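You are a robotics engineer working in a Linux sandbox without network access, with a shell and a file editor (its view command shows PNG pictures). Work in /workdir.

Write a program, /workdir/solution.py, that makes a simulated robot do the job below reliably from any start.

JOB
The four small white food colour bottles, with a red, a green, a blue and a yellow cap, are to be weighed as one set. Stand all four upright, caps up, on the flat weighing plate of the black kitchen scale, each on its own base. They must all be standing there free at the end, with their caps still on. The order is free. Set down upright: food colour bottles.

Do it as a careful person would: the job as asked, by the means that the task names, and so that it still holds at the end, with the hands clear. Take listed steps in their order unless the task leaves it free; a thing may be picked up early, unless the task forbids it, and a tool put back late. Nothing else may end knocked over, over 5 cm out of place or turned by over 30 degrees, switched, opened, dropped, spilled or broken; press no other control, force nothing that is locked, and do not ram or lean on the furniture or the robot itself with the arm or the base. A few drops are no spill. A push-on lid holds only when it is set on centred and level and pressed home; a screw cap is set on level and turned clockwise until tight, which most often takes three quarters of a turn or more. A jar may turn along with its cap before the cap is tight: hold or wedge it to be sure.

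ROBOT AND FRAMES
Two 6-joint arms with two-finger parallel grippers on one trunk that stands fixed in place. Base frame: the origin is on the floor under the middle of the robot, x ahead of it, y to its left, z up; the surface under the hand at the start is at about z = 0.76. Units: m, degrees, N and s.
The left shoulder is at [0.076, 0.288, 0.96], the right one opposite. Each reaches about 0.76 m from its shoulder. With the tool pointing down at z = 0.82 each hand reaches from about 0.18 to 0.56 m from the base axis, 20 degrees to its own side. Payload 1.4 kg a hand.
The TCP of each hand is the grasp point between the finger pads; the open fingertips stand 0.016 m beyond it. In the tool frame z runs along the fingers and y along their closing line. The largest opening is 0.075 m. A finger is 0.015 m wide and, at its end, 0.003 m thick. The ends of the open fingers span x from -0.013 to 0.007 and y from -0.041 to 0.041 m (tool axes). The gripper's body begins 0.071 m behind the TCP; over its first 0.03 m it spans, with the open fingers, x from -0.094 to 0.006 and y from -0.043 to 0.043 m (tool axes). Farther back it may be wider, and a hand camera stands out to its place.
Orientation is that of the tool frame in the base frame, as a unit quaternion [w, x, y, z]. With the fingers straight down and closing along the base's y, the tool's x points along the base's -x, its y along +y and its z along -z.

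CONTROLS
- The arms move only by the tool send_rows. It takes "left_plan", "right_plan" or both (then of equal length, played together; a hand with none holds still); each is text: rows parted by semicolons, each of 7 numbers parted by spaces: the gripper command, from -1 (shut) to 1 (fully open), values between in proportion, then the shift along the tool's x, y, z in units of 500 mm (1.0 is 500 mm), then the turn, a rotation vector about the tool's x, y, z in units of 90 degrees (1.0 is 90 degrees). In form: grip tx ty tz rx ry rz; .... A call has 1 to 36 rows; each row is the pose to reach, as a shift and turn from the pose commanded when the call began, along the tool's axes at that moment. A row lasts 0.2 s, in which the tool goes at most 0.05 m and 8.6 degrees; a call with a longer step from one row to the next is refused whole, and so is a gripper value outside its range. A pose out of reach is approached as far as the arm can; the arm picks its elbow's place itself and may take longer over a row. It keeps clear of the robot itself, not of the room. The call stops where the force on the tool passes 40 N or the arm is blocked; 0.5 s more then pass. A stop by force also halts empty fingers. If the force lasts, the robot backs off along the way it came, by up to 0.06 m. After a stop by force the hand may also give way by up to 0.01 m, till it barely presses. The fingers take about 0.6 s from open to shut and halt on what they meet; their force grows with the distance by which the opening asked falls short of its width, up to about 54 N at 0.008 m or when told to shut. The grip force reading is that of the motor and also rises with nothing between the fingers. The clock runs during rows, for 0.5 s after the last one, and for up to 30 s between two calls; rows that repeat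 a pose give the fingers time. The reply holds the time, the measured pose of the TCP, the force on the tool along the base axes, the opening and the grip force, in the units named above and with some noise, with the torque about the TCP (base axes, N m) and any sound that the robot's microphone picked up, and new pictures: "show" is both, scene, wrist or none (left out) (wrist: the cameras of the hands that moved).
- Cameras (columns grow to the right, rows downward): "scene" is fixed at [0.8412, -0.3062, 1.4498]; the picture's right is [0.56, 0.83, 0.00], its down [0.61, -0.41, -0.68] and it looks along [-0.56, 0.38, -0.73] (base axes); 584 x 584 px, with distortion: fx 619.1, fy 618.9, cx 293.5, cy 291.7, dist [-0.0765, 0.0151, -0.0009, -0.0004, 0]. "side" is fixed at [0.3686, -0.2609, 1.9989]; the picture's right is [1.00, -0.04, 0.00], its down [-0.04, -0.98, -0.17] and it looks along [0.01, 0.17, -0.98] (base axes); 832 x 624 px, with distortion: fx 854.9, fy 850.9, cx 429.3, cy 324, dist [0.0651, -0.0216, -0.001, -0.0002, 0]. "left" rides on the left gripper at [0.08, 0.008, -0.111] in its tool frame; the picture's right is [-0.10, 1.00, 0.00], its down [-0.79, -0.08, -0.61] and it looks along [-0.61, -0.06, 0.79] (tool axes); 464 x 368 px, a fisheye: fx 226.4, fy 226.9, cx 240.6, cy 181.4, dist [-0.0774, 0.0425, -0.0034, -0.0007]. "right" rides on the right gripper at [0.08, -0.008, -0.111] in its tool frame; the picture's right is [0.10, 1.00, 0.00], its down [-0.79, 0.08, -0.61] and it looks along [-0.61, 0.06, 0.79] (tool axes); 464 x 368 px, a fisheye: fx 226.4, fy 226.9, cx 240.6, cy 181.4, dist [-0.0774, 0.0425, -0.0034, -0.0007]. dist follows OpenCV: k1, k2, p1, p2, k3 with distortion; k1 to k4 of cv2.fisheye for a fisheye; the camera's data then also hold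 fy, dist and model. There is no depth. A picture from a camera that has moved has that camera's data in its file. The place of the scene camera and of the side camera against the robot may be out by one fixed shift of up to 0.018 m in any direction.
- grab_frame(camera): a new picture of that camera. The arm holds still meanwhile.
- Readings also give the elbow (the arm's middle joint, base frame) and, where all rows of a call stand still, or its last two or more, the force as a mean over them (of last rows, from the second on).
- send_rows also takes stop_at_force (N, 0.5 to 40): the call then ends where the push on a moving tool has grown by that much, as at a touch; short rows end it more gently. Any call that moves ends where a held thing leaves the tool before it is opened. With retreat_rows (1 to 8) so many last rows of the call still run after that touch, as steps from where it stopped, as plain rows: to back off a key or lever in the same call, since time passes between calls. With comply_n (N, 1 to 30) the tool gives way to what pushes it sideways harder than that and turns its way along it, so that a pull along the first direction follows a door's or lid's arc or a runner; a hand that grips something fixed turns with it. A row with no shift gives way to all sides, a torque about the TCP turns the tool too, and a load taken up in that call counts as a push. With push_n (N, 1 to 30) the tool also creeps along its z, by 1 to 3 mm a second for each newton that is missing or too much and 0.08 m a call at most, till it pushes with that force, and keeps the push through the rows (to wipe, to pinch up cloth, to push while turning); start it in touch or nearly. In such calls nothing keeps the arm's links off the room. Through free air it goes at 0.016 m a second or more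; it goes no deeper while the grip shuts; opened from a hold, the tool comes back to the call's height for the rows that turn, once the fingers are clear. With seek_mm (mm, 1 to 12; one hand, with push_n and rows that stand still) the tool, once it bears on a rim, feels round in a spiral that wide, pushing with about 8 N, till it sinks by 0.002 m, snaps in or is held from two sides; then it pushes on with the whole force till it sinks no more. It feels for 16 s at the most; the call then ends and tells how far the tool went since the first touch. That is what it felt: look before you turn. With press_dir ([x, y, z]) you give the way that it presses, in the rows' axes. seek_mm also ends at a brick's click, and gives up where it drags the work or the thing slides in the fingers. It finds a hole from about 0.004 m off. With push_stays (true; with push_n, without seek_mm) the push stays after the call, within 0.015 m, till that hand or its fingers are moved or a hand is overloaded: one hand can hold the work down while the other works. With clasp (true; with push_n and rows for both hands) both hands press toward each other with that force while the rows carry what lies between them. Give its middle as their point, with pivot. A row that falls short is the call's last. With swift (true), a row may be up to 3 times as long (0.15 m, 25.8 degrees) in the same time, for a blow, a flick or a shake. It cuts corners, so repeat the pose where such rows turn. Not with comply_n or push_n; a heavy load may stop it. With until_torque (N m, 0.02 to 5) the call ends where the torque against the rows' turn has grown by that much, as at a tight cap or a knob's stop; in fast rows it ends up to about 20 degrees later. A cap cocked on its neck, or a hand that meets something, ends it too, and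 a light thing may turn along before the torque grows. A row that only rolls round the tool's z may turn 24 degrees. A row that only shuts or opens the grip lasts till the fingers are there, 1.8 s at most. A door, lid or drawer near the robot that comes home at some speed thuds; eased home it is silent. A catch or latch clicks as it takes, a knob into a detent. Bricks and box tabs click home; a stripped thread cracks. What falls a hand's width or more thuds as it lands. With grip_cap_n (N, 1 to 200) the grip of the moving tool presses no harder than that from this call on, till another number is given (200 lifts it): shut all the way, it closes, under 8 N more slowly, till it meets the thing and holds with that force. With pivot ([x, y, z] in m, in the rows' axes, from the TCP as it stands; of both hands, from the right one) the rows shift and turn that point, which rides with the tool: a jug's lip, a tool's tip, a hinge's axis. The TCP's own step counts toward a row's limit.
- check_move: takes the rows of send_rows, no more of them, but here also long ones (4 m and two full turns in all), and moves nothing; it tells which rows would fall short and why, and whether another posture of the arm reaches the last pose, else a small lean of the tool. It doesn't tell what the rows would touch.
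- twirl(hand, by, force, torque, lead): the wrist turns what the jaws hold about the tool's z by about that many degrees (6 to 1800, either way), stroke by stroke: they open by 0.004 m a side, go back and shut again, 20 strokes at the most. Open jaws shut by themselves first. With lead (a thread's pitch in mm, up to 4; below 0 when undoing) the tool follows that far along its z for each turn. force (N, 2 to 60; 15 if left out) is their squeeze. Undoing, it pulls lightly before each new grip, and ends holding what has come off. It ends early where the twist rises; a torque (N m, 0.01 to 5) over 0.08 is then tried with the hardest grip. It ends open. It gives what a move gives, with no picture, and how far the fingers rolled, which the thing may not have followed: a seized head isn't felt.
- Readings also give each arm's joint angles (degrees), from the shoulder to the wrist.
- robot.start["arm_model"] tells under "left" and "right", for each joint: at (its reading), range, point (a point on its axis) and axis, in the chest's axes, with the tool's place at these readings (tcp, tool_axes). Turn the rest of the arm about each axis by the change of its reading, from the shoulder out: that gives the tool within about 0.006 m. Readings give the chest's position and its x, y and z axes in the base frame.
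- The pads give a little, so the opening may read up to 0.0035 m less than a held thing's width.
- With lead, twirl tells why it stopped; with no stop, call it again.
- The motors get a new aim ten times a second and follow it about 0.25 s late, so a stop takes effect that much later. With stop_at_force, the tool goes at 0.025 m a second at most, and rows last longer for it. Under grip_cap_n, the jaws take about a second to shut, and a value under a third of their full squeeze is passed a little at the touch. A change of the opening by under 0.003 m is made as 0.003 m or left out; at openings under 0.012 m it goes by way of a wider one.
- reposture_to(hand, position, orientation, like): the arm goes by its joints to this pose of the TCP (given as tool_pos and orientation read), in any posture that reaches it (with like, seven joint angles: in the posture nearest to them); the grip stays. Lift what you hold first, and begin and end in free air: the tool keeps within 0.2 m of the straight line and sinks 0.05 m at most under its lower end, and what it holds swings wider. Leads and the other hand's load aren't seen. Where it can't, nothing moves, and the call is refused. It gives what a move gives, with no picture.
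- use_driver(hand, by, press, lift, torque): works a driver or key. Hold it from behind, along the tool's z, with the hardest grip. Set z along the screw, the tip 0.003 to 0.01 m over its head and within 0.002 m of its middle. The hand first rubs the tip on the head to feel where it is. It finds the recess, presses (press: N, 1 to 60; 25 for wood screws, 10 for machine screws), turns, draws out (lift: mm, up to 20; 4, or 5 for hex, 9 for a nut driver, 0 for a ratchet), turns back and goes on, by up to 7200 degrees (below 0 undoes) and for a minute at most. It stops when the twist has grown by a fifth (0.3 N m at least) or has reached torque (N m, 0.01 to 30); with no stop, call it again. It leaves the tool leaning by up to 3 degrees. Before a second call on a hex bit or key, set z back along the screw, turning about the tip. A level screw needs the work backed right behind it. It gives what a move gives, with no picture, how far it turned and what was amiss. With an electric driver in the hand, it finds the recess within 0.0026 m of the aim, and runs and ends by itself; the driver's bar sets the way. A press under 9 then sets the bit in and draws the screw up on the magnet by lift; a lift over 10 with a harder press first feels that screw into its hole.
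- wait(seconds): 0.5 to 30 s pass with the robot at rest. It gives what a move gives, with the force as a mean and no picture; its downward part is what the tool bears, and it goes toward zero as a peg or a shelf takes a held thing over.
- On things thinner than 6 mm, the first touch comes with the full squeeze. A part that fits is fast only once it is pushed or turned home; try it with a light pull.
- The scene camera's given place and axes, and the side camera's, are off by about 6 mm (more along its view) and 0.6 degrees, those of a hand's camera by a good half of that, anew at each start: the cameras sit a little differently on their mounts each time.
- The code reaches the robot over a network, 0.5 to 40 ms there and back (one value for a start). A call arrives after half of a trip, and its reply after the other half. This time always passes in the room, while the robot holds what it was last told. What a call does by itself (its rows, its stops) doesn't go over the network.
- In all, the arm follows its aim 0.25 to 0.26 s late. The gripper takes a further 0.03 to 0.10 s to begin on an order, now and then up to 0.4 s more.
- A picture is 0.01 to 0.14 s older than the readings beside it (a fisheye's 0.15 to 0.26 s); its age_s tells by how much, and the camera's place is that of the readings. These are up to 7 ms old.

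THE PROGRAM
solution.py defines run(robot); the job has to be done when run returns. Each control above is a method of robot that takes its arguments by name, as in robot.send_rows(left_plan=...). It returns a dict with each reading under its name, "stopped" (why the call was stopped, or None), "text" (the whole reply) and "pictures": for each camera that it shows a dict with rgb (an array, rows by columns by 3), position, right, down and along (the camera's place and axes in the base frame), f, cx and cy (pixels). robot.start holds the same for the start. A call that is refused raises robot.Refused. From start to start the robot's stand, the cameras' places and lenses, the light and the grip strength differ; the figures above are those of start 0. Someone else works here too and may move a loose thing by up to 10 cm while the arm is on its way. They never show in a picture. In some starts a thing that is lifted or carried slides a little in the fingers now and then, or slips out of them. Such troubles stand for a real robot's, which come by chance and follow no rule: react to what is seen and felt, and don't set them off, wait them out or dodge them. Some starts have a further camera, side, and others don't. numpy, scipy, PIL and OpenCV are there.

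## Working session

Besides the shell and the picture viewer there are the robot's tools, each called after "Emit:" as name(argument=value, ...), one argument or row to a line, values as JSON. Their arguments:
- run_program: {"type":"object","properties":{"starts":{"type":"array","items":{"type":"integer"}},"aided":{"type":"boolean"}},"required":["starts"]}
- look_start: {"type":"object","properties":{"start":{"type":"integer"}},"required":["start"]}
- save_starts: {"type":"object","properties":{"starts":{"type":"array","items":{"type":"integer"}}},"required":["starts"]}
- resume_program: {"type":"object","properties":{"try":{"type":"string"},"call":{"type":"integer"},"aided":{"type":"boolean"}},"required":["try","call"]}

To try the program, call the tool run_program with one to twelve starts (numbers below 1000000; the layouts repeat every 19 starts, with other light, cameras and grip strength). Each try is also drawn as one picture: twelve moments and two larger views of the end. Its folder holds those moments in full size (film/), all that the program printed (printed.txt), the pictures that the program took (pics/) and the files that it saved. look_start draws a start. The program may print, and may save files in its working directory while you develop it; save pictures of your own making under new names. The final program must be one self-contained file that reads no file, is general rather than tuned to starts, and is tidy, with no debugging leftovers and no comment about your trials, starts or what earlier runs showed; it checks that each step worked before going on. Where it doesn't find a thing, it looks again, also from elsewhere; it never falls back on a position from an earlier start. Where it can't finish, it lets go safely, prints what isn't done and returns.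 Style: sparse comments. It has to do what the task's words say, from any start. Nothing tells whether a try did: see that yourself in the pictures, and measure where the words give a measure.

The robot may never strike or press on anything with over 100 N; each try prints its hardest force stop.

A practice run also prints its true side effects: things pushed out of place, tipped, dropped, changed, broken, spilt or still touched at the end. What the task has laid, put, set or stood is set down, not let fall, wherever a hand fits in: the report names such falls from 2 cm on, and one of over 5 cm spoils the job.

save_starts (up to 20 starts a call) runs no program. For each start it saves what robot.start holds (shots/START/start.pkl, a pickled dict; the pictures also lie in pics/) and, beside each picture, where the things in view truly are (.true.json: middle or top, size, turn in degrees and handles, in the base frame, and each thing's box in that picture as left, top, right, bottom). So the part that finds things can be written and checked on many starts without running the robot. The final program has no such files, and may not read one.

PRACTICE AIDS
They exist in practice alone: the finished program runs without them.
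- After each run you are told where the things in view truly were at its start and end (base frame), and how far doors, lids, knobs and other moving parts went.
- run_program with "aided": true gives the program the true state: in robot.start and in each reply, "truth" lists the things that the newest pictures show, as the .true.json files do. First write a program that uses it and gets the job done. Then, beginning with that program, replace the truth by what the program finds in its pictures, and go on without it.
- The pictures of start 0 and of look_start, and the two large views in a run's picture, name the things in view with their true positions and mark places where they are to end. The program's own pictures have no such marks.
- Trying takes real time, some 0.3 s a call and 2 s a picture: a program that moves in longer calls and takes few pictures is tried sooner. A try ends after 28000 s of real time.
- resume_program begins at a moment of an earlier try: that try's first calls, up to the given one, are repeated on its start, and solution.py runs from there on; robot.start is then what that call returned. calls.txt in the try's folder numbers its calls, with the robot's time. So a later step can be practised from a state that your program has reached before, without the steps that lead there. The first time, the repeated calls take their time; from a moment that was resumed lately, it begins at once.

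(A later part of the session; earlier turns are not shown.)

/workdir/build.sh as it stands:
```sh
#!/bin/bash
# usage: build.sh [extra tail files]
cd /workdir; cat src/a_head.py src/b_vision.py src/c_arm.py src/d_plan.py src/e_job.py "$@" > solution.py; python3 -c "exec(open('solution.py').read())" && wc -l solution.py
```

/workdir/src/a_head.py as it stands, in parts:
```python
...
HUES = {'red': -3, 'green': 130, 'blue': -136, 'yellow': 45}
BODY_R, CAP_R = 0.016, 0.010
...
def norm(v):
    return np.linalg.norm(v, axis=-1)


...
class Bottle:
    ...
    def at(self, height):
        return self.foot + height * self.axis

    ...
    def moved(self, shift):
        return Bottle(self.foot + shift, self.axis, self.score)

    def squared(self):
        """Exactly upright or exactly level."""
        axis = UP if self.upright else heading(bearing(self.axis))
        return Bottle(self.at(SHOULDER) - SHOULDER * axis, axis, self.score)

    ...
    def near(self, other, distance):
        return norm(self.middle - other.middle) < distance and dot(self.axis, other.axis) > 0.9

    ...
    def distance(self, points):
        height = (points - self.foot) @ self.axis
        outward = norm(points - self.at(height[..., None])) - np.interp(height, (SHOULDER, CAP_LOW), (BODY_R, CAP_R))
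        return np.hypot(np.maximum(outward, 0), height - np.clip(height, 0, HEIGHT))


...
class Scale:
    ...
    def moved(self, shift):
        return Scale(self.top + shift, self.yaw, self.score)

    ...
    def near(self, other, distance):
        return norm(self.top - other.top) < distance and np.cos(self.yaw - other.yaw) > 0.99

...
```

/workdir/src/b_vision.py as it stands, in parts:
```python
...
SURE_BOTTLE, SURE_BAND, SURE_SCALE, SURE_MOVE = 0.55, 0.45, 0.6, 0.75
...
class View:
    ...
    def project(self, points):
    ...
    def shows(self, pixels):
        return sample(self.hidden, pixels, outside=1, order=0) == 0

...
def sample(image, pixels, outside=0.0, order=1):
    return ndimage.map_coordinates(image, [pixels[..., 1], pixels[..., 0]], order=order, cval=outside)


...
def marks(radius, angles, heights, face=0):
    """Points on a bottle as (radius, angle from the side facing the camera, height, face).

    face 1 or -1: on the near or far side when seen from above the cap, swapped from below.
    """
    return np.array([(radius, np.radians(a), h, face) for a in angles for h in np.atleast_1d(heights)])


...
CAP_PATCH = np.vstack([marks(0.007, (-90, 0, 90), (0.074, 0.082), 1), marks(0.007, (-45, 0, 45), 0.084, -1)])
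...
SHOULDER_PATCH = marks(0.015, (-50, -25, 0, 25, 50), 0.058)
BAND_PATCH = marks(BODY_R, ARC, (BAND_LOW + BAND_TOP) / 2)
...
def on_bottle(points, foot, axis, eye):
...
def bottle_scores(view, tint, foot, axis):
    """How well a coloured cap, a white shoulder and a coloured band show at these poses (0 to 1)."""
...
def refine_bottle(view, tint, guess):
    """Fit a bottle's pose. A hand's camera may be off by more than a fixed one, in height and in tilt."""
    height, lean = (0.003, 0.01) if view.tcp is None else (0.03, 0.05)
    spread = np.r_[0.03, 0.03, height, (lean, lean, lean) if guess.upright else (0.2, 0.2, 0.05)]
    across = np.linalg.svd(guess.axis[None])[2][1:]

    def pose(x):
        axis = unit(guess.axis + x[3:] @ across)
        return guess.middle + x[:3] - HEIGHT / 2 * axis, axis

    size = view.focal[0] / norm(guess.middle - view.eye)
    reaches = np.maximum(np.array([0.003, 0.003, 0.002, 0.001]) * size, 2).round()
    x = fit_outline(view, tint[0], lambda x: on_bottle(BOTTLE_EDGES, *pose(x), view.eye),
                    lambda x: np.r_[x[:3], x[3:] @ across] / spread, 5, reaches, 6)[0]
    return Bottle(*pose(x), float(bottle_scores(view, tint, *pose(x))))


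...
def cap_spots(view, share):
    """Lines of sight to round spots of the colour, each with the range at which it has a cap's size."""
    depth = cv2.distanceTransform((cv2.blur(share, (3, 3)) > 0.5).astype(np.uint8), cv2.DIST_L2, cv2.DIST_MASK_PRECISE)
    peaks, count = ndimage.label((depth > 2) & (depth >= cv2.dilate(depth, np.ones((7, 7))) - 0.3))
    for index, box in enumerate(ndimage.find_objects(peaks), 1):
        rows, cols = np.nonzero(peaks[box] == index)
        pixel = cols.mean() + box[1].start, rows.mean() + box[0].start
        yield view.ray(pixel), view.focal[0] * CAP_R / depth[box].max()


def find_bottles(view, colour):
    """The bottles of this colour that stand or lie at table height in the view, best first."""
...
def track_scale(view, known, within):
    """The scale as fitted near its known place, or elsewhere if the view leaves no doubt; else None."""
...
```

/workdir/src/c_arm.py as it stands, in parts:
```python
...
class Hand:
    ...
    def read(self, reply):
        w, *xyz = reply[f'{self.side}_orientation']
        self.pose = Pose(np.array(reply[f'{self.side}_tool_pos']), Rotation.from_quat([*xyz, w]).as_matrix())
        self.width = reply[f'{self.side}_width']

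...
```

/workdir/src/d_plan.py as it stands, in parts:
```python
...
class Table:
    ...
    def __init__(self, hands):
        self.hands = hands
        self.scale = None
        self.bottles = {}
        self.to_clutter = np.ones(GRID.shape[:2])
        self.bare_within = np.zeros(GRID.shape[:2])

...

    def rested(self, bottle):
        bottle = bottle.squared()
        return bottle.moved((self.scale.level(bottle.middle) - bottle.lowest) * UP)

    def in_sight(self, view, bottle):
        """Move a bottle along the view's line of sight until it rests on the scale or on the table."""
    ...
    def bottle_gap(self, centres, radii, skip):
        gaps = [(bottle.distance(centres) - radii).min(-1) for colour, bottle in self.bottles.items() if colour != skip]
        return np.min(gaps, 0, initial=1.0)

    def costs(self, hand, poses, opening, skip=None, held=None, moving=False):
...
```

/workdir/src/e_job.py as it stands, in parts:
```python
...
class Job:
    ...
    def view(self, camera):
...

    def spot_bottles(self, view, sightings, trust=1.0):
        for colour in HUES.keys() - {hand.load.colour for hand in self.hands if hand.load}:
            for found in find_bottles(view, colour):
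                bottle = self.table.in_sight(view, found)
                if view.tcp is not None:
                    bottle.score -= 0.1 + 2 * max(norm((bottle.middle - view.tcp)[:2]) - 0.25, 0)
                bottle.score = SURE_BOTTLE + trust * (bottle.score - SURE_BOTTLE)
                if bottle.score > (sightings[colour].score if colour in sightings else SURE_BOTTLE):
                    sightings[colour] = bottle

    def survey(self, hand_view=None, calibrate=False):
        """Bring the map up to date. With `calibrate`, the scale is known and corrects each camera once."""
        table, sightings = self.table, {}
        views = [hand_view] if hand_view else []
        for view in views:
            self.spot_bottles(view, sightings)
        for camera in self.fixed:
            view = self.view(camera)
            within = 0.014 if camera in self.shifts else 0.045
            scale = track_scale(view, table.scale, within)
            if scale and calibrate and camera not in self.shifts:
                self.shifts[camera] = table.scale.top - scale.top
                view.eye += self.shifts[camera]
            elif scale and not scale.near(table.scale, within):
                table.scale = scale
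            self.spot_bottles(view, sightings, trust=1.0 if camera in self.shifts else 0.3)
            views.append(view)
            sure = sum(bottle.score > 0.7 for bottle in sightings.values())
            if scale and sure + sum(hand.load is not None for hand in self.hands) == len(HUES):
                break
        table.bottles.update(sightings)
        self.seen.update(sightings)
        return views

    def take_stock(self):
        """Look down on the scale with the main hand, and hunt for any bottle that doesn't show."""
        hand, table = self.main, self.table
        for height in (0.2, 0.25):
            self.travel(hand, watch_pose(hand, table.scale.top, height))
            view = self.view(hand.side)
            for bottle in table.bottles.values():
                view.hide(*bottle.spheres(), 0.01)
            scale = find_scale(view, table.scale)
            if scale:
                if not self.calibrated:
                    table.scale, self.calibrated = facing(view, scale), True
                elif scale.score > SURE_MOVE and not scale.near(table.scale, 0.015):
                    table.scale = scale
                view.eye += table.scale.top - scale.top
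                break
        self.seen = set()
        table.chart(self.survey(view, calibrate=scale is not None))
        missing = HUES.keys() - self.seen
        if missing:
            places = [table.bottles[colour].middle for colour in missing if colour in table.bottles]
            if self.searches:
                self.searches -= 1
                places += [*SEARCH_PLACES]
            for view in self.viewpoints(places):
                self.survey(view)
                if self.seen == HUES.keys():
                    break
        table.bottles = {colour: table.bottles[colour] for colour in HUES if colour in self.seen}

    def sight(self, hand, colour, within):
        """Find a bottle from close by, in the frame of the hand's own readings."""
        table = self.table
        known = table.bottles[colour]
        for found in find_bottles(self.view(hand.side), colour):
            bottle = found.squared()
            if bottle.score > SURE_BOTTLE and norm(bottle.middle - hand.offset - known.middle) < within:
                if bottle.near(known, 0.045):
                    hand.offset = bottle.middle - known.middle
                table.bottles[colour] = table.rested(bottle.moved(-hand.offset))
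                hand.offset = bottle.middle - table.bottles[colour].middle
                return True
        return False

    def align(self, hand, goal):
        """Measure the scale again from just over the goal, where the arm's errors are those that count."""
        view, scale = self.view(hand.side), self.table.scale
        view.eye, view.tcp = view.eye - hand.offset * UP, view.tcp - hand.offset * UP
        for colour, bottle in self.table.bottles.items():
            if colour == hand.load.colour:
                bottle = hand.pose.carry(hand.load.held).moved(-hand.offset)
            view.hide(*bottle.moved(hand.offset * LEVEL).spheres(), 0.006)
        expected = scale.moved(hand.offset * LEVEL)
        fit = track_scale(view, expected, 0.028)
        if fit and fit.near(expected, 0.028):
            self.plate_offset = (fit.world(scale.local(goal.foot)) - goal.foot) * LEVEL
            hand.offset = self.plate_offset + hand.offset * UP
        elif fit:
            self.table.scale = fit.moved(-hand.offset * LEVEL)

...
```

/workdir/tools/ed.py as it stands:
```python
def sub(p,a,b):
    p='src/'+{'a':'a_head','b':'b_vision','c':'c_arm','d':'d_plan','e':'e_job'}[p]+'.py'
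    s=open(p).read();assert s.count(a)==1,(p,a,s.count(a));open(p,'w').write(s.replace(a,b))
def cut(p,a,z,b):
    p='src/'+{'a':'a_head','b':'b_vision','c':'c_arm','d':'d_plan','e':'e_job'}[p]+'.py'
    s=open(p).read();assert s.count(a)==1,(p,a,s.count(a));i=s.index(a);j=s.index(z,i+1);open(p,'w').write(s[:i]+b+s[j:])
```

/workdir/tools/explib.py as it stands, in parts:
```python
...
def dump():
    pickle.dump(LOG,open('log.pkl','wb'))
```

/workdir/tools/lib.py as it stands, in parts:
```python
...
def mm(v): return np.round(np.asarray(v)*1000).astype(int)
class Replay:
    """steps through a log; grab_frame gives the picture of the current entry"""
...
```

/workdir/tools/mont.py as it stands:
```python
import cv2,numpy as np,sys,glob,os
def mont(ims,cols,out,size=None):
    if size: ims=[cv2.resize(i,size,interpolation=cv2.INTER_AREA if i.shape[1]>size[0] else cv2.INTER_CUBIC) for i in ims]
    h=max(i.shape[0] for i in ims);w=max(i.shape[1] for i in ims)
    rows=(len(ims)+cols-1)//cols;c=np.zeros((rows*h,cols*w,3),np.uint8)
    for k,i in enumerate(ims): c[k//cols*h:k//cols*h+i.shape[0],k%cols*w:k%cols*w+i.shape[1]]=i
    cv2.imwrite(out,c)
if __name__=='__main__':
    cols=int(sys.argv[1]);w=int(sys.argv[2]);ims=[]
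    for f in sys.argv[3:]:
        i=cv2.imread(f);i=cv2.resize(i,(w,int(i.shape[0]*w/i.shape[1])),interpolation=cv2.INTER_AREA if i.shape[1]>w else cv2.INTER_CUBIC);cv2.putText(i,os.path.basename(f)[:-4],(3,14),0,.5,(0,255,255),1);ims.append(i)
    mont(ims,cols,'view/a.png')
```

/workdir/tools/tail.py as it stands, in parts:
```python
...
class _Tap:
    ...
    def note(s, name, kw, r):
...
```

View /workdir/runs/017_start117/film.png

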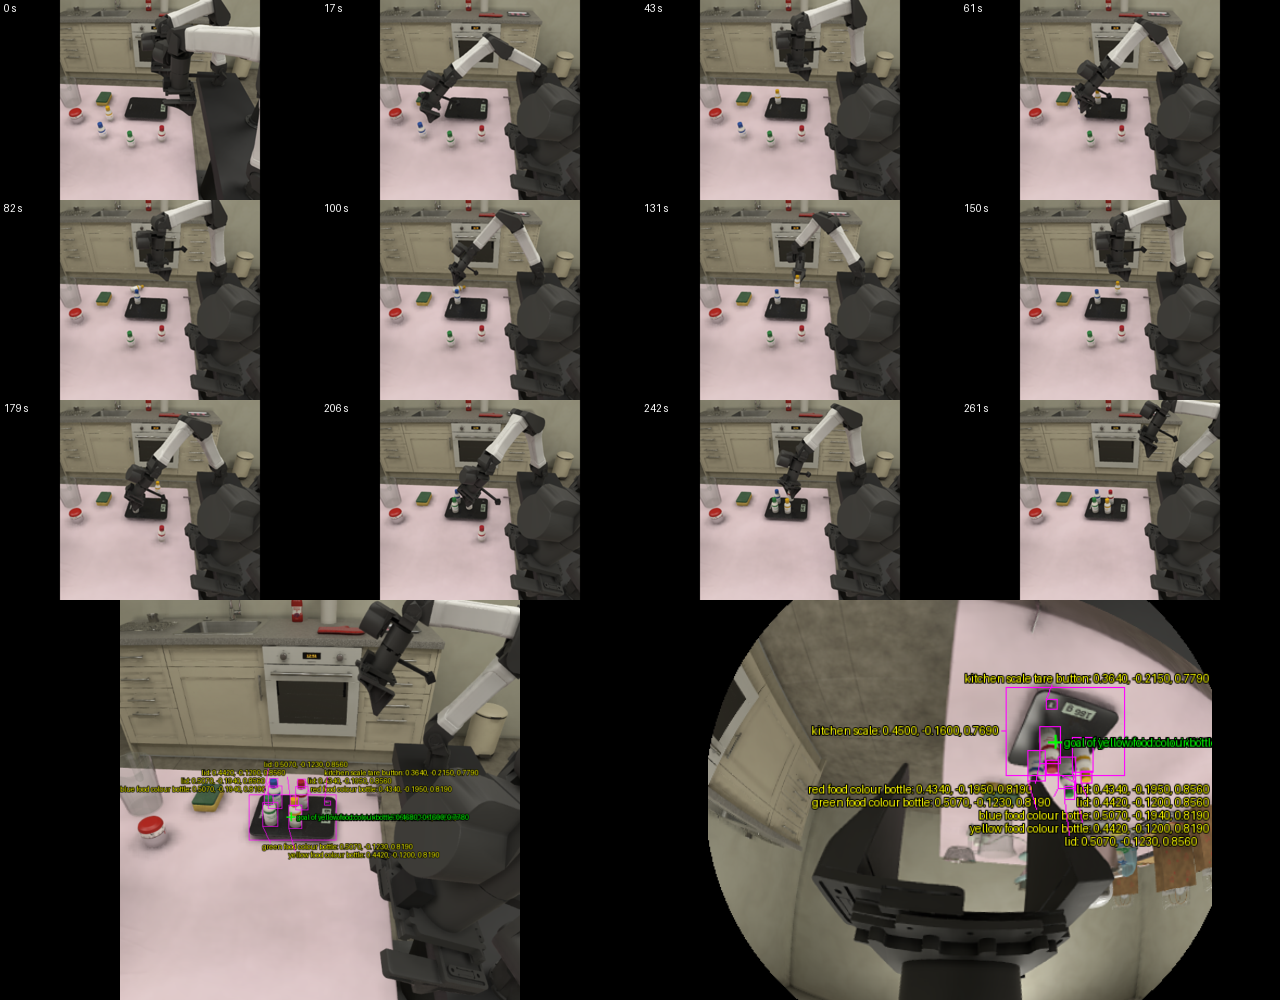

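```bash
cd /workdir && cat tools/lib.py; cat > /tmp/t1.py <<'EOF'
import sys; sys.path.insert(0,'tools')
from lib import *
R=Replay('017_start117')
for s in R:
    if s.cam and 36<s.n<60:
        v=R.job.view(s.cam)
        print(s.n,s.cam,{c:[(mm(f.at(.041)).tolist(),round(f.axis[2],1),round(f.score,2)) for f in find_bottles(v,c) if f.score>.3] for c in ('yellow',)})
EOF
python3 /tmp/t1.py
```

```text
import sys,time,types,pickle,glob;sys.path.insert(0,'tools')
exec(''.join(open(f'src/{f}.py').read() for f in('a_head','b_vision','c_arm','d_plan','e_job')))
from mont import mont
np.set_printoptions(precision=1,suppress=True,linewidth=200)
def mm(v): return np.round(np.asarray(v)*1000).astype(int)
class Replay:
    """steps through a log; grab_frame gives the picture of the current entry"""
    def __init__(s,run):
        s.dir=sorted(glob.glob(f'runs/{run}*'))[0];log=pickle.load(open(s.dir+'/log.pkl','rb'))
        s.log=log if len(log[0])==4 else [(i,t,{},r) for i,(t,r) in enumerate(log)]
        s.files=dict(zip([i for i,e in enumerate(s.log) if e[1]=='grab_frame'],sorted((f for f in glob.glob(s.dir+'/pics/*.png') if '/000_' not in f),key=lambda f:int(f.split('/')[-1].split('_')[0]))))
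        s.start=s.log[0][3];s.job=Job(s);s.truth={}
    def __iter__(s):
        for s.i,(s.n,s.name,s.kw,s.r) in enumerate(s.log):
            if 'right_tool_pos' in s.r:
                for h in s.job.hands: h.read(s.r);h.aim=h.pose
            s.truth.update({t['name']:t for t in s.r.get('truth',[]) if 'centre' in t})
            s.cam=next(iter(s.r.get('pictures',{})),None) if 'right_tool_pos' not in s.r else None
            yield s
    def grab_frame(s,camera):
        p=dict(s.r['pictures'][camera])
        if 'rgb' not in p: p['rgb']=cv2.imread(s.files[s.i])[...,::-1]
        return {'pictures':{camera:p}}
    def true(s,name): return np.array(s.truth[name if ' ' in name else name+' food colour bottle']['centre'])
def draw(v,pts,col=(0,255,255),im=None):
    if im is None: im=v.rgb[...,::-1].astype(np.uint8).copy();im[v.hidden>0,1]+=40
    for u in v.project(pts): cv2.circle(im,(int(u[0]),int(u[1])),1,col,-1)
    return im
38 right {'yellow': [([499, -196, 816], np.float64(1.0), 0.98), ([499, -196, 816], np.float64(1.0), 0.98), ([580, -203, 797], np.float64(1.0), 0.55), ([657, -215, 809], np.float64(0.0), 0.4), ([556, -175, 686], np.float64(-0.0), 0.37), ([537, -181, 713], np.float64(-0.0), 0.35), ([556, -189, 827], np.float64(0.0), 0.35), ([517, -231, 838], np.float64(-0.0), 0.34), ([551, -176, 693], np.float64(-0.0), 0.33)]}
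39 scene {'yellow': [([513, -216, 818], np.float64(1.0), 1.0), ([515, -224, 813], np.float64(1.0), 1.0), ([704, -280, 785], np.float64(0.0), 0.4), ([480, -227, 785], np.float64(-0.1), 0.39), ([702, -279, 785], np.float64(0.0), 0.37), ([549, -224, 785], np.float64(-0.1), 0.35), ([697, -167, 785], np.float64(-0.0), 0.33)]}
41 scene {'yellow': [([500, -272, 785], np.float64(0.0), 0.84), ([500, -272, 785], np.float64(0.0), 0.8), ([557, -294, 785], np.float64(-0.1), 0.64), ([557, -294, 785], np.float64(-0.1), 0.63), ([502, -206, 785], np.float64(0.0), 0.32)]}
42 right {'yellow': [([750, 332, 861], np.float64(0.0), 0.49), ([799, 365, 855], np.float64(-0.0), 0.37), ([746, 178, 848], np.float64(-0.1), 0.33)]}
44 right {'yellow': [([799, -222, 746], np.float64(-0.1), 0.66), ([797, -221, 747], np.float64(-0.1), 0.65), ([758, -201, 760], np.float64(-0.0), 0.54), ([639, 105, 856], np.float64(1.0), 0.45), ([505, 44, 834], np.float64(1.0), 0.37), ([505, 45, 831], np.float64(1.0), 0.36)]}
47 right {'yellow': [([533, 118, 817], np.float64(0.0), 0.57)]}
50 right {'yellow': [([818, 297, 805], np.float64(-0.0), 0.84), ([662, 456, 835], np.float64(0.1), 0.35)]}
52 right {'yellow': [([589, -215, 755], np.float64(0.0), 0.72), ([587, -214, 757], np.float64(0.0), 0.71), ([586, -213, 758], np.float64(0.0), 0.71), ([588, -215, 756], np.float64(0.0), 0.7), ([536, -217, 802], np.float64(0.0), 0.52), ([495, 232, 847], np.float64(0.0), 0.46), ([538, -220, 798], np.float64(0.0), 0.42), ([493, -174, 821], np.float64(-0.0), 0.39), ([534, -215, 806], np.float64(-0.1), 0.36), ([517, -183, 812], np.float64(-0.0), 0.35), ([488, 173, 806], np.float64(1.0), 0.34), ([697, 134, 826], np.float64(-0.0), 0.33), ([550, 244, 850], np.float64(0.0), 0.32), ([532, 168, 804], np.float64(1.0), 0.32), ([466, -51, 821], np.float64(1.0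), 0.32), ([531, 164, 805], np.float64(1.0), 0.32), ([466, -50, 821], np.float64(1.0), 0.31), ([512, -166, 809], np.float64(-0.0), 0.3)]}
54 right {'yellow': [([436, -292, 777], np.float64(0.0), 0.56), ([478, -228, 812], np.float64(-0.0), 0.51), ([430, -287, 784], np.float64(-0.0), 0.47), ([430, -287, 784], np.float64(-0.0), 0.47), ([492, -226, 808], np.float64(-0.0), 0.46), ([423, -280, 792], np.float64(-0.1), 0.45), ([417, -281, 794], np.float64(-0.1), 0.44), ([418, -282, 794], np.float64(-0.1), 0.43), ([472, -233, 812], np.float64(0.0), 0.41), ([424, -285, 788], np.float64(-0.1), 0.37), ([423, -181, 817], np.float64(1.0), 0.37), ([444, -243, 819], np.float64(0.0), 0.37), ([419, -282, 792], np.float64(-0.1), 0.36), ([422, -283, 790], np.float64(-0.1), 0.36), ([420, -283, 792], np.float64(-0.1), 0.36), ([600, -207, 753], np.float64(1.0), 0.36), ([595, -210, 755], np.float64(1.0), 0.35), ([422, -283, 790], np.float64(-0.1), 0.34), ([423, -266, 798], np.float64(-0.1), 0.34), ([420, -282, 792], np.float64(-0.1), 0.33), ([428, -245, 824], np.float64(-0.0), 0.33), ([470, -272, 761], np.float64(-0.1), 0.31), ([407, -157, 828], np.float64(1.0), 0.3), ([407, -157, 828], np.float64(1.0), 0.3), ([407, -157, 828], np.float64(1.0), 0.3)]}
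55 scene {'yellow': [([705, -281, 784], np.float64(0.0), 0.41), ([704, -279, 785], np.float64(0.0), 0.4), ([742, -217, 785], np.float64(0.0), 0.31)]}
56 side {'yellow': [([527, -340, 784], np.float64(-0.0), 1.0), ([497, -336, 809], np.float64(1.0), 0.42)]}
57 right {'yellow': [([602, -344, 730], np.float64(-0.0), 0.57), ([551, -384, 736], np.float64(-0.1), 0.55), ([489, -225, 809], np.float64(-0.0), 0.55), ([457, -236, 816], np.float64(-0.0), 0.49), ([592, -341, 721], np.float64(0.0), 0.48), ([552, -385, 738], np.float64(-0.1), 0.45), ([590, -339, 749], np.float64(-0.0), 0.44), ([477, -230, 811], np.float64(-0.0), 0.42), ([423, -181, 817], np.float64(1.0), 0.39), ([557, -387, 735], np.float64(0.0), 0.39), ([572, -394, 728], np.float64(0.0), 0.37), ([468, -235, 814], np.float64(-0.0), 0.37), ([586, -341, 731], np.float64(0.1), 0.37), ([566, -331, 743], np.float64(0.0), 0.37), ([593, -345, 729], np.float64(0.1), 0.36), ([490, -268, 807], np.float64(-0.0), 0.36), ([543, -383, 730], np.float64(-0.0), 0.35), ([583, -214, 757], np.float64(1.0), 0.35), ([409, -140, 823], np.float64(1.0), 0.34), ([747, 175, 807], np.float64(0.1), 0.34), ([657, -198, 788], np.float64(0.0), 0.33), ([578, -214, 758], np.float64(1.0), 0.33), ([423, -179, 817], np.float64(1.0), 0.33), ([424, -179, 816], np.float64(1.0), 0.32), ([407, -158, 828], np.float64(1.0), 0.32), ([407, -157, 828], np.float64(1.0), 0.31), ([407, -157, 828], np.float64(1.0), 0.31), ([552, -325, 742], np.float64(-0.0), 0.31), ([581, -339, 731], np.float64(0.1), 0.3)]}
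```

```bash
cd /workdir && python3 - <<'EOF'
import cv2,numpy as np
ims=[cv2.imread(f'runs/017_start117/pics/{n}_scene.png') for n in ('044','046','062')]
ims=[cv2.resize(i[170:470,40:340],None,fx=1.6,fy=1.6,interpolation=cv2.INTER_CUBIC) for i in ims]
cv2.imwrite('view/a.png',np.hstack(ims))
EOF
```

```text
(no output)
```

View /workdir/view/a.png

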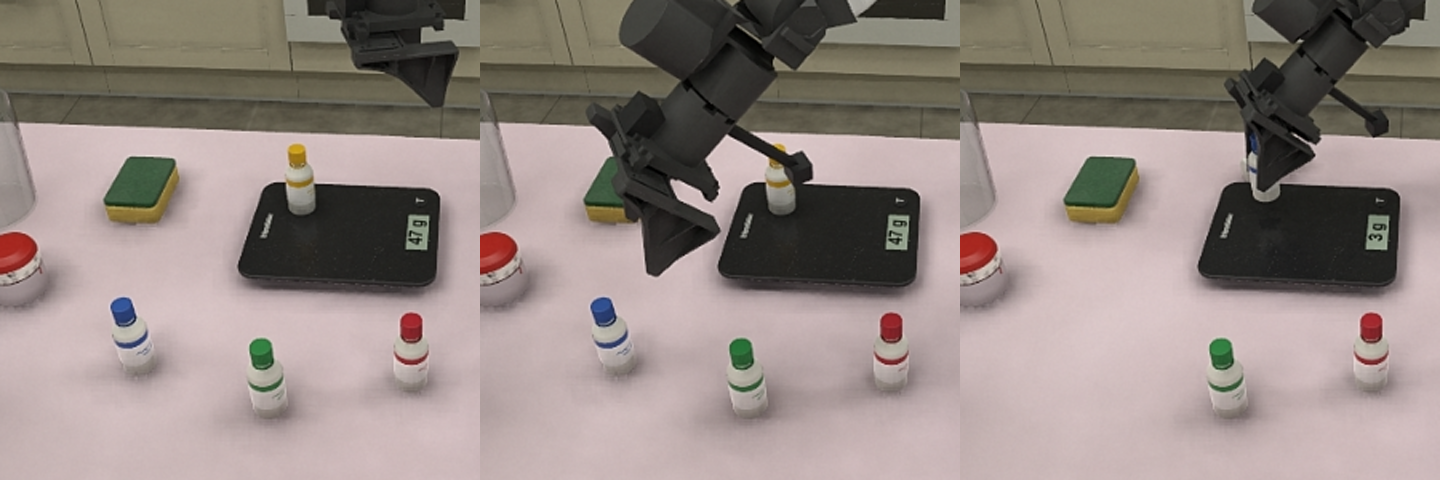

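```bash
cd /workdir && cat tools/tfalse.py; cat tools/tall.py; ls *.pkl /tmp/*.pkl 2>/dev/null; for d in runs/0*; do [ -f $d/log.pkl ] && echo -n "$(basename $d) "; done
```

```text
from lib import *
res=pickle.load(open(f'/tmp/tall_{sys.argv[1]}.pkl','rb'));bad=[x for x in res if x[8]>max(float(sys.argv[2]),x[6]-.1)]
rng=np.random.default_rng(1);bad=[bad[i] for i in sorted(rng.permutation(len(bad))[:24])];ims=[];cache={}
for x in bad:
    R=Replay(x[0])
    for s in R:
        if s.n==x[1] and s.cam:
            v=R.job.view(s.cam);tr=s.true(x[3]);f=[f for f in find_bottles(v,x[3]) if abs(f.score-x[8])<1e-6][0]
            u=v.project(f.at(.06)).astype(int).clip(0,np.array(v.hidden.shape[::-1]))
            im=cv2.copyMakeBorder(v.rgb[...,::-1].astype(np.uint8),40,40,40,40,0);b=cv2.resize(im[u[1]+10:u[1]+70,u[0]+10:u[0]+70],None,fx=3,fy=3)
            for p in v.project(on_bottle(BOTTLE_EDGES[0],f.foot,f.axis,v.eye)): cv2.circle(b,tuple(((p-u+30+.5)*3-.5).round().astype(int)),1,(255,0,255),-1)
            sg=f.at(BAND_TOP)-v.eye
            cv2.putText(b,f'{x[3][0]}{f.score:.2f} r{mm(norm(sg))} a{dot(unit(sg),f.axis):.2f}',(2,14),0,.5,(0,0,0));cv2.putText(b,f'z{mm(f.lowest-.76)} d{mm(norm(f.middle-tr))} t{x[6]:.2f}',(2,174),0,.5,(0,0,0));ims.append(b);break
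ims+=[ims[0]*0]*(-len(ims)%8)
cv2.imwrite('view/a.png',np.vstack([np.hstack(ims[i:i+8]) for i in range(0,len(ims),8)]))
"""detector statistics over logged pictures: true hits and false hits"""
import os
os.environ['OMP_NUM_THREADS']=os.environ['OPENBLAS_NUM_THREADS']='1'
from lib import *
import multiprocessing as mp
def one(run):
    R=Replay(run);out=[]
    for s in R:
        if s.cam and s.name=='grab_frame':
            hand=next((h for h in R.job.hands if h.side==s.cam),None)
            if any(h.width<.045 for h in R.job.hands): continue
            v=R.job.view(s.cam)
            for c in HUES:
                T=s.truth.get(c+' food colour bottle')
                if T is None: continue
                tr=np.array(T['centre']);lying=T.get('tilt',0)>60
                if not lying and s.n%3: continue
                u=v.project(tr[None]);vis=bool(v.shows(u)[0]) and (hand is None or norm(tr-v.eye)<.33)
                F=find_bottles(v,c);hit=[f for f in F if norm(f.at(.041)-tr)<max(.035,.15*norm(tr-v.eye)*(hand is not None)) and f.upright!=lying];false=[f for f in F if not any(f is h for h in hit)]
                out.append((run,s.n,s.cam,c,lying,vis,hit[0].score if hit else 0,mm(hit[0].at(.041)-tr) if hit else None,false[0].score if false else 0,mm(false[0].middle-tr) if false else None))
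    return out
if __name__=='__main__':
    runs=sorted(os.path.basename(d) for p in sys.argv[2:] for d in glob.glob(f'runs/{p}*'))
    t0=time.time()
    with mp.Pool(2) as p: res=sum(p.map(one,runs,1),[])
    pickle.dump(res,open(f'/tmp/tall_{sys.argv[1]}.pkl','wb'))
    for lying in (False,True):
        for fixed in (True,False):
            r=[x for x in res if x[4]==lying and (x[2] in('scene','side'))==fixed];v=[x for x in r if x[5]]
            print('lying' if lying else 'upright','fixed' if fixed else 'hand',len(v),'found',sum(x[6]>.55 for x in v),'mean',np.mean([x[6] for x in v]).round(3),'| false>.55',sum(x[8]>.55 for x in r),'>.7',sum(x[8]>.7 for x in r),'beats true',sum(x[8]>max(.55,x[6]) for x in r),'of',len(r))
    print(round(time.time()-t0),'s')
/tmp/cov.pkl
/tmp/covres.pkl
/tmp/tall_new.pkl
/tmp/tall_old.pkl
003_start0 004_start1 004_start2 004_start3 004_start4 004_start5 004_start6 007_start0 008_start0 008_start1 008_start3 008_start7 008_start8 008_start9 009_start10 009_start11 009_start12 009_start13 009_start14 009_start15 009_start16 009_start17 009_start18 009_start19 009_start20 009_start21 010_start0 010_start10 010_start16 010_start2 010_start21 010_start4 011_start2 011_start22 011_start23 011_start24 011_start25 011_start26 011_start27 011_start28 011_start29 011_start30 011_start31 011_start32 013_start10 013_start11 013_start12 013_start3 013_start5 013_start6 013_start7 013_start8 014_start10 014_start5 014_start7 014_start8 015_start13 015_start14 015_start15 015_start16 015_start17 015_start18 016_start12 016_start13 016_start20 016_start3 016_start6 016_start7 017_start108 017_start109 017_start110 017_start111 017_start112 017_start113 017_start114 017_start115 017_start116 017_start117 
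```

```bash
cd /workdir && cat > tools/tfeat.py <<'EOF'
"""features of true and false sightings over logged pictures"""
import os
os.environ['OMP_NUM_THREADS']=os.environ['OPENBLAS_NUM_THREADS']='1'
from lib import *
import multiprocessing as mp
BODY=marks(BODY_R,(-45,-15,15,45),(0.014,0.022,0.03,0.038))
def one(run):
    R=Replay(run);out=[]
    for s in R:
        if s.cam and s.name=='grab_frame':
            hand=next((h for h in R.job.hands if h.side==s.cam),None)
            holding=[h for h in R.job.hands if h.width<.045]
            if hand and holding: continue
            v=R.job.view(s.cam)
            for c in HUES:
                T=s.truth.get(c+' food colour bottle')
                if T is None: continue
                tr=np.array(T['centre']);lying=T.get('tilt',0)>60
                if holding and min(norm(h.pose.p-np.array(t['centre'])) for h in holding for t in [T])<.05: continue
                for f in find_bottles(v,c):
                    if f.score<.45: break
                    ok=norm(f.at(.041)-tr)<max(.04,.15*norm(tr-v.eye)*(hand is not None)) and f.upright!=lying
                    px=lambda P:v.project(on_bottle(P,f.foot,f.axis,v.eye))
                    rgb=lambda P:np.stack([sample(v.rgb[...,k],px(P)) for k in range(3)],-1)
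                    out.append(dict(run=run,n=s.n,cam=s.cam,c=c,lying=lying,ok=ok,f=f,tr=tr,tcp=v.tcp,eye=v.eye,cap_shown=v.shows(px(CAP_PATCH)).mean(),band_shown=v.shows(px(BAND_PATCH)).mean(),
                        body=rgb(BODY),shoulder=rgb(SHOULDER_PATCH),cap=rgb(CAP_PATCH),band=rgb(BAND_PATCH),ref=np.percentile(v.rgb.mean(-1)[v.hidden==0],90),px=v.project(f.at(.06))))
    return out
if __name__=='__main__':
    runs=sorted(os.path.basename(d) for p in sys.argv[2:] for d in glob.glob(f'runs/{p}*') if os.path.exists(d+'/log.pkl'))
    t0=time.time()
    with mp.Pool(2) as p: res=sum(p.map(one,runs,1),[])
    for r in res: r['f']=(r['f'].foot,r['f'].axis,r['f'].score)
    pickle.dump(res,open(f'/tmp/feat_{sys.argv[1]}.pkl','wb'));print(len(res),time.time()-t0)
EOF
timeout 570 python3 tools/tfeat.py a 009 011 013 015 016
```

```text
(no output)
```

```bash
cd /workdir; ls -la /tmp/feat_a.pkl; nohup python3 tools/tfeat.py a 009 011 013 015 016 > /tmp/feat.log 2>&1; cat /tmp/feat.log
```

```text
12597 549.2241847515106ls: cannot access '/tmp/feat_a.pkl': No such file or directory
```

```bash
cd /workdir && cat > /tmp/t2.py <<'EOF'
import pickle,numpy as np
res=pickle.load(open('/tmp/feat_a.pkl','rb'))
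for r in res:
    r['score']=r['f'][2];r['up']=r['f'][1][2]>.85;r['fixed']=r['tcp'] is None
    b=r['body'];r['bright']=np.median(b.mean(-1))/r['ref'];r['dim']=np.percentile(b.mean(-1),20)/r['ref'];r['sat']=np.median(np.ptp(b,axis=-1)/(b.max(-1)+10))
    s=r['shoulder'];r['sb']=np.median(s.mean(-1))/r['ref']
    r['rng']=np.linalg.norm(r['f'][0]-r['eye'])
# keep the best true and best false per picture and colour
best={}
for r in res:
    k=(r['run'],r['n'],r['c'],r['ok'],r['up'])
    if k not in best or r['score']>best[k]['score']: best[k]=r
R=[r for r in best.values() if r['score']>.55]
q=lambda a:np.percentile(a,[1,5,25,50,75,95,99]).round(2) if len(a) else None
for fixed in (True,False):
  for up in (True,False):
    for ok in (True,False):
        S=[r for r in R if r['fixed']==fixed and r['up']==up and r['ok']==ok and (fixed or r['rng']<.38)]
        print('fixed' if fixed else 'hand','up' if up else 'lying','TRUE' if ok else 'false',len(S),'shown',sum(r['cap_shown']==1 and r['band_shown']==1 for r in S))
        S=[r for r in S if r['cap_shown']==1 and r['band_shown']==1]
        for k in('score','bright','dim','sat','sb'): print('     ',k,q([r[k] for r in S]))
EOF
python3 /tmp/t2.py
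```

```text
fixed up TRUE 3680 shown 3256
      score [0.59 0.72 0.93 1.   1.   1.   1.  ]
      bright [0.49 0.55 0.64 0.74 0.83 0.9  0.94]
      dim [0.41 0.44 0.54 0.65 0.73 0.8  0.86]
      sat [0.01 0.02 0.05 0.07 0.1  0.14 0.15]
      sb [0.71 0.75 0.81 0.86 0.9  0.96 1.  ]
fixed up false 3 shown 2
      score [0.57 0.57 0.57 0.58 0.58 0.59 0.59]
      bright [0.78 0.79 0.8  0.81 0.83 0.84 0.84]
      dim [0.68 0.68 0.69 0.71 0.72 0.74 0.74]
      sat [0.1 0.1 0.1 0.1 0.1 0.1 0.1]
      sb [0.71 0.72 0.73 0.75 0.77 0.78 0.78]
fixed lying TRUE 244 shown 220
      score [0.96 0.99 1.   1.   1.   1.   1.  ]
      bright [0.91 0.97 1.   1.01 1.02 1.07 1.1 ]
      dim [0.72 0.74 0.88 0.91 0.99 1.01 1.03]
      sat [0.   0.   0.   0.01 0.04 0.06 0.11]
      sb [0.78 0.85 0.9  0.93 0.97 0.99 1.03]
fixed lying false 268 shown 217
      score [0.55 0.56 0.59 0.65 0.68 0.73 0.76]
      bright [0.42 0.5  0.76 0.82 0.86 0.93 0.98]
      dim [0.35 0.38 0.49 0.62 0.8  0.91 0.95]
      sat [0.03 0.06 0.1  0.11 0.15 0.18 0.46]
      sb [0.14 0.15 0.29 0.35 0.49 0.53 0.79]
hand up TRUE 1450 shown 1216
      score [0.67 0.75 0.85 0.93 0.99 1.   1.  ]
      bright [0.44 0.48 0.54 0.67 0.76 0.81 0.84]
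      dim [0.35 0.4  0.47 0.56 0.68 0.73 0.76]
      sat [0.02 0.03 0.05 0.07 0.09 0.14 0.19]
      sb [0.66 0.71 0.75 0.8  0.85 0.93 0.96]
hand up false 12 shown 6
      score [0.58 0.58 0.62 0.64 0.72 0.75 0.75]
      bright [0.64 0.64 0.65 0.67 0.73 0.75 0.76]
      dim [0.5  0.51 0.55 0.6  0.66 0.7  0.71]
      sat [0.09 0.09 0.09 0.1  0.11 0.11 0.11]
      sb [0.66 0.66 0.67 0.68 0.73 0.75 0.75]
hand lying TRUE 95 shown 94
      score [0.84 0.89 0.98 0.99 1.   1.   1.  ]
      bright [0.88 0.92 1.   1.04 1.07 1.1  1.1 ]
      dim [0.64 0.76 0.91 0.97 1.   1.02 1.04]
      sat [0.   0.01 0.02 0.03 0.03 0.07 0.08]
      sb [0.5  0.53 0.65 0.73 0.85 0.94 1.  ]
hand lying false 408 shown 214
      score [0.55 0.56 0.6  0.66 0.71 0.76 0.84]
      bright [0.29 0.49 0.71 0.81 0.91 0.97 1.02]
      dim [0.18 0.28 0.58 0.73 0.81 0.88 0.94]
      sat [0.04 0.05 0.06 0.08 0.1  0.16 0.55]
      sb [0.23 0.3  0.38 0.51 0.55 0.7  0.84]
```

```bash
cd /workdir && cat >> /tmp/t2.py <<'EOF'
print('=========')
for r in R:
    foot,axis,_=r['f'];s=foot+.051*axis-r['eye'];r['away']=s@axis/np.linalg.norm(s)
    r['sm']=r['shoulder'].mean()/r['ref'];r['ratio']=r['shoulder'].mean()/r['body'][3::4].mean()
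for fixed in (True,False):
  for up in (True,False):
    for ok in (True,False):
        S=[r for r in R if r['fixed']==fixed and r['up']==up and r['ok']==ok and (fixed or r['rng']<.38) and r['cap_shown']==1]
        print('fixed' if fixed else 'hand','up' if up else 'lying','TRUE' if ok else 'false',len(S))
        for lab,T in(('near end',[r for r in S if r['away']<.6]),('foot end',[r for r in S if r['away']>=.6])):
            if T: print('    ',lab,len(T),'score',q([r['score'] for r in T]),'sm',q([r['sm'] for r in T]),'ratio',q([r['ratio'] for r in T]))
EOF
python3 /tmp/t2.py | sed -n '/=====/,$p'
```

```text
=========
fixed up TRUE 3293
     near end 3293 score [0.59 0.72 0.93 1.   1.   1.   1.  ] sm [0.72 0.75 0.81 0.86 0.89 0.95 0.99] ratio [0.93 0.95 1.   1.09 1.19 1.35 1.57]
fixed up false 2
     near end 2 score [0.57 0.57 0.57 0.58 0.58 0.59 0.59] sm [0.72 0.72 0.73 0.75 0.76 0.77 0.77] ratio [0.96 0.96 0.96 0.96 0.96 0.96 0.96]
fixed lying TRUE 238
     near end 234 score [0.96 0.99 1.   1.   1.   1.   1.  ] sm [0.79 0.83 0.87 0.89 0.94 0.96 0.97] ratio [0.8  0.83 0.85 0.89 0.93 0.96 0.96]
     foot end 4 score [0.96 0.96 0.97 0.97 0.98 0.99 0.99] sm [0.71 0.71 0.75 0.77 0.79 0.83 0.84] ratio [0.75 0.75 0.76 0.78 0.8  0.83 0.83]
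fixed lying false 226
     near end 53 score [0.55 0.55 0.56 0.57 0.6  0.7  0.74] sm [0.14 0.16 0.18 0.22 0.46 0.64 0.82] ratio [0.18 0.21 0.25 0.29 0.88  nan  nan]
     foot end 173 score [0.56 0.57 0.62 0.66 0.69 0.74 0.76] sm [0.41 0.48 0.5  0.53 0.55 0.62 0.76] ratio [0.54 0.66 0.71 0.77 0.81 0.86 1.5 ]
hand up TRUE 1334
     near end 1334 score [0.64 0.75 0.85 0.93 1.   1.   1.  ] sm [0.64 0.72 0.76 0.8  0.84 0.91 0.94] ratio [0.88 0.93 1.   1.13 1.22 1.31 1.43]
hand up false 6
     near end 6 score [0.58 0.58 0.62 0.64 0.72 0.75 0.75] sm [0.64 0.64 0.65 0.66 0.71 0.75 0.75] ratio [0.99 0.99 0.99 1.   1.   1.01 1.01]
hand lying TRUE 94
     near end 39 score [0.86 0.9  1.   1.   1.   1.   1.  ] sm [0.66 0.7  0.76 0.83 0.89 0.95 0.98] ratio [0.68 0.72 0.78 0.82 0.86 0.89 0.9 ]
     foot end 55 score [0.75 0.9  0.97 0.99 1.   1.   1.  ] sm [0.64 0.65 0.7  0.73 0.76 0.85 0.89] ratio [0.6  0.63 0.66 0.68 0.71 0.83 0.85]
hand lying false 261
     near end 43 score [0.56 0.56 0.58 0.63 0.7  0.75 0.86] sm [0.21 0.27 0.53 0.68 0.85 1.01 1.05] ratio [0.81 0.87 1.03 2.18  nan  nan  nan]
     foot end 218 score [0.55 0.56 0.6  0.66 0.7  0.76 0.84] sm [0.29 0.37 0.49 0.57 0.63 0.71 0.74] ratio [0.46 0.51 0.65 0.74 0.82 0.94 1.11]/tmp/t2.py:25: RuntimeWarning: divide by zero encountered in scalar divide
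  r['sm']=r['shoulder'].mean()/r['ref'];r['ratio']=r['shoulder'].mean()/r['body'][3::4].mean()
/tmp/t2.py:25: RuntimeWarning: invalid value encountered in scalar divide
  r['sm']=r['shoulder'].mean()/r['ref'];r['ratio']=r['shoulder'].mean()/r['body'][3::4].mean()
numpy/lib/_function_base_impl.py:4671: RuntimeWarning: invalid value encountered in subtract
  diff_b_a = subtract(b, a)
```

```bash
cd /workdir && cp -r src src_v2 && cat > /tmp/e1.py <<'EOF'
exec(open('tools/ed.py').read())
sub('b','''    return Bottle(*pose(x), float(bottle_scores(view, tint, *pose(x))))
''','''    # Other things pass for a lying bottle more easily, and so does a bottle that an arm partly covers.
    covered = view.tcp is None and not view.shows(view.project(on_bottle(CAP_PATCH, *pose(x), view.eye))).all()
    doubts = int(covered) + int(not guess.upright)
    return Bottle(*pose(x), float(bottle_scores(view, tint, *pose(x))) ** (1 + 1.5 * doubts))
''')
sub('b',"peaks, count = ndimage.label((depth > 2) & (depth >= cv2.dilate(depth, np.ones((7, 7))) - 0.3))",
        "peaks = ndimage.label((depth > 2) & (depth >= cv2.dilate(depth, np.ones((7, 7))) - 0.3))[0]")
sub('d','''        self.bottles = {}
''','''        self.bottles = {}
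        self.vacated = []  # (colour, former place): kept clear until the next close look
''')
sub('d','''    def rested(self, bottle):
''','''    def note(self, colour, bottle):
        if colour in self.bottles and not bottle.near(self.bottles[colour], 0.02):
            self.vacated.append((colour, self.bottles[colour]))
        self.bottles[colour] = bottle

    def credence(self, colour, bottle):
        """A sighting counts for more where the map expects the bottle."""
        return bottle.score + 0.15 * (colour in self.bottles and bottle.near(self.bottles[colour], 0.03))

    def rested(self, bottle):
''')
sub('d','''        gaps = [(bottle.distance(centres) - radii).min(-1) for colour, bottle in self.bottles.items() if colour != skip]
        return np.min(gaps, 0, initial=1.0)
''','''        others = [bottle for colour, bottle in (*self.bottles.items(), *self.vacated) if colour != skip]
        return np.min([(bottle.distance(centres) - radii).min(-1) for bottle in others], 0, initial=1.0)
''')
cut('e','    def spot_bottles(','    def take_stock(','''    def spot_bottles(self, view, sightings, trust=1.0):
        for colour in HUES.keys() - {hand.load.colour for hand in self.hands if hand.load}:
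            for found in find_bottles(view, colour):
                bottle = self.table.in_sight(view, found)
                if view.tcp is not None:
                    bottle.score -= 0.1 + 2 * max(norm((bottle.middle - view.tcp)[:2]) - 0.25, 0)
                bottle.score = SURE_BOTTLE + trust * (bottle.score - SURE_BOTTLE)
                if bottle.score > SURE_BOTTLE:
                    sightings[colour].append(bottle)

    def survey(self, hand_view=None, calibrate=False):
        """Bring the map up to date. With `calibrate`, the scale is known and corrects each camera once."""
        table, sightings = self.table, collections.defaultdict(list)
        views = [hand_view] if hand_view else []
        for view in views:
            self.spot_bottles(view, sightings)
        for camera in self.fixed:
            view = self.view(camera)
            within = 0.014 if camera in self.shifts else 0.045
            scale = track_scale(view, table.scale, within)
            if scale and calibrate and camera not in self.shifts:
                self.shifts[camera] = table.scale.top - scale.top
                view.eye += self.shifts[camera]
            elif scale and not scale.near(table.scale, within):
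                table.scale = scale
            self.spot_bottles(view, sightings, trust=1.0 if camera in self.shifts else 0.3)
            views.append(view)
            sure = sum(any(table.credence(colour, bottle) > 0.85 for bottle in sightings[colour]) for colour in sightings)
            if scale and sure + sum(hand.load is not None for hand in self.hands) == len(HUES):
                break
        for colour, bottles in sightings.items():
            table.note(colour, max(bottles, key=functools.partial(table.credence, colour)))
        self.seen.update(sightings)
        return views

''')
sub('e','''        table.bottles = {colour: table.bottles[colour] for colour in HUES if colour in self.seen}
''','''        table.bottles = {colour: table.bottles[colour] for colour in HUES if colour in self.seen}
        table.vacated = []
''')
cut('e','    def sight(','    def align(','''    def sight(self, hand, colour, within):
        """Find a bottle from close by, in the frame of the hand's own readings."""
        table = self.table
        known = table.bottles[colour]
        found = [bottle.squared() for bottle in find_bottles(self.view(hand.side), colour)
                 if bottle.score > SURE_BOTTLE and norm(bottle.middle - hand.offset - known.middle) < within]
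        if not found:
            return False
        bottle = max(found, key=lambda bottle: table.credence(colour, bottle.moved(-hand.offset)))
        if bottle.near(known, 0.045):
            hand.offset = bottle.middle - known.middle
        table.bottles[colour] = table.rested(bottle.moved(-hand.offset))
        hand.offset = bottle.middle - table.bottles[colour].middle
        return True

''')
EOF
python3 /tmp/e1.py && ./build.sh && python3 /tmp/t1.py | cut -c1-260
```

```text
1423 solution.py
38 right {'yellow': [([499, -196, 816], np.float64(1.0), 0.98), ([499, -196, 816], np.float64(1.0), 0.98), ([580, -203, 797], np.float64(1.0), 0.55)]}
39 scene {'yellow': [([513, -216, 818], np.float64(1.0), 1.0), ([515, -224, 813], np.float64(1.0), 1.0)]}
41 scene {'yellow': [([500, -272, 785], np.float64(0.0), 0.49), ([500, -272, 785], np.float64(0.0), 0.42)]}
42 right {'yellow': []}
44 right {'yellow': [([639, 105, 856], np.float64(1.0), 0.45), ([505, 44, 834], np.float64(1.0), 0.37), ([505, 45, 831], np.float64(1.0), 0.36), ([799, -222, 746], np.float64(-0.1), 0.35), ([797, -221, 747], np.float64(-0.1), 0.35)]}
47 right {'yellow': []}
50 right {'yellow': [([818, 297, 805], np.float64(-0.0), 0.64)]}
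52 right {'yellow': [([589, -215, 755], np.float64(0.0), 0.43), ([587, -214, 757], np.float64(0.0), 0.43), ([586, -213, 758], np.float64(0.0), 0.43), ([588, -215, 756], np.float64(0.0), 0.42), ([488, 173, 806], np.float64(1.0), 0.34), ([532, 168, 804], np.floa
54 right {'yellow': [([423, -181, 817], np.float64(1.0), 0.37), ([600, -207, 753], np.float64(1.0), 0.36), ([595, -210, 755], np.float64(1.0), 0.35), ([407, -157, 828], np.float64(1.0), 0.3), ([407, -157, 828], np.float64(1.0), 0.3), ([407, -157, 828], np.floa
55 scene {'yellow': []}
56 side {'yellow': [([527, -340, 784], np.float64(-0.0), 0.99)]}
57 right {'yellow': [([423, -181, 817], np.float64(1.0), 0.39), ([583, -214, 757], np.float64(1.0), 0.35), ([409, -140, 823], np.float64(1.0), 0.34), ([578, -214, 758], np.float64(1.0), 0.33), ([423, -179, 817], np.float64(1.0), 0.33), ([424, -179, 816], np.fl
```

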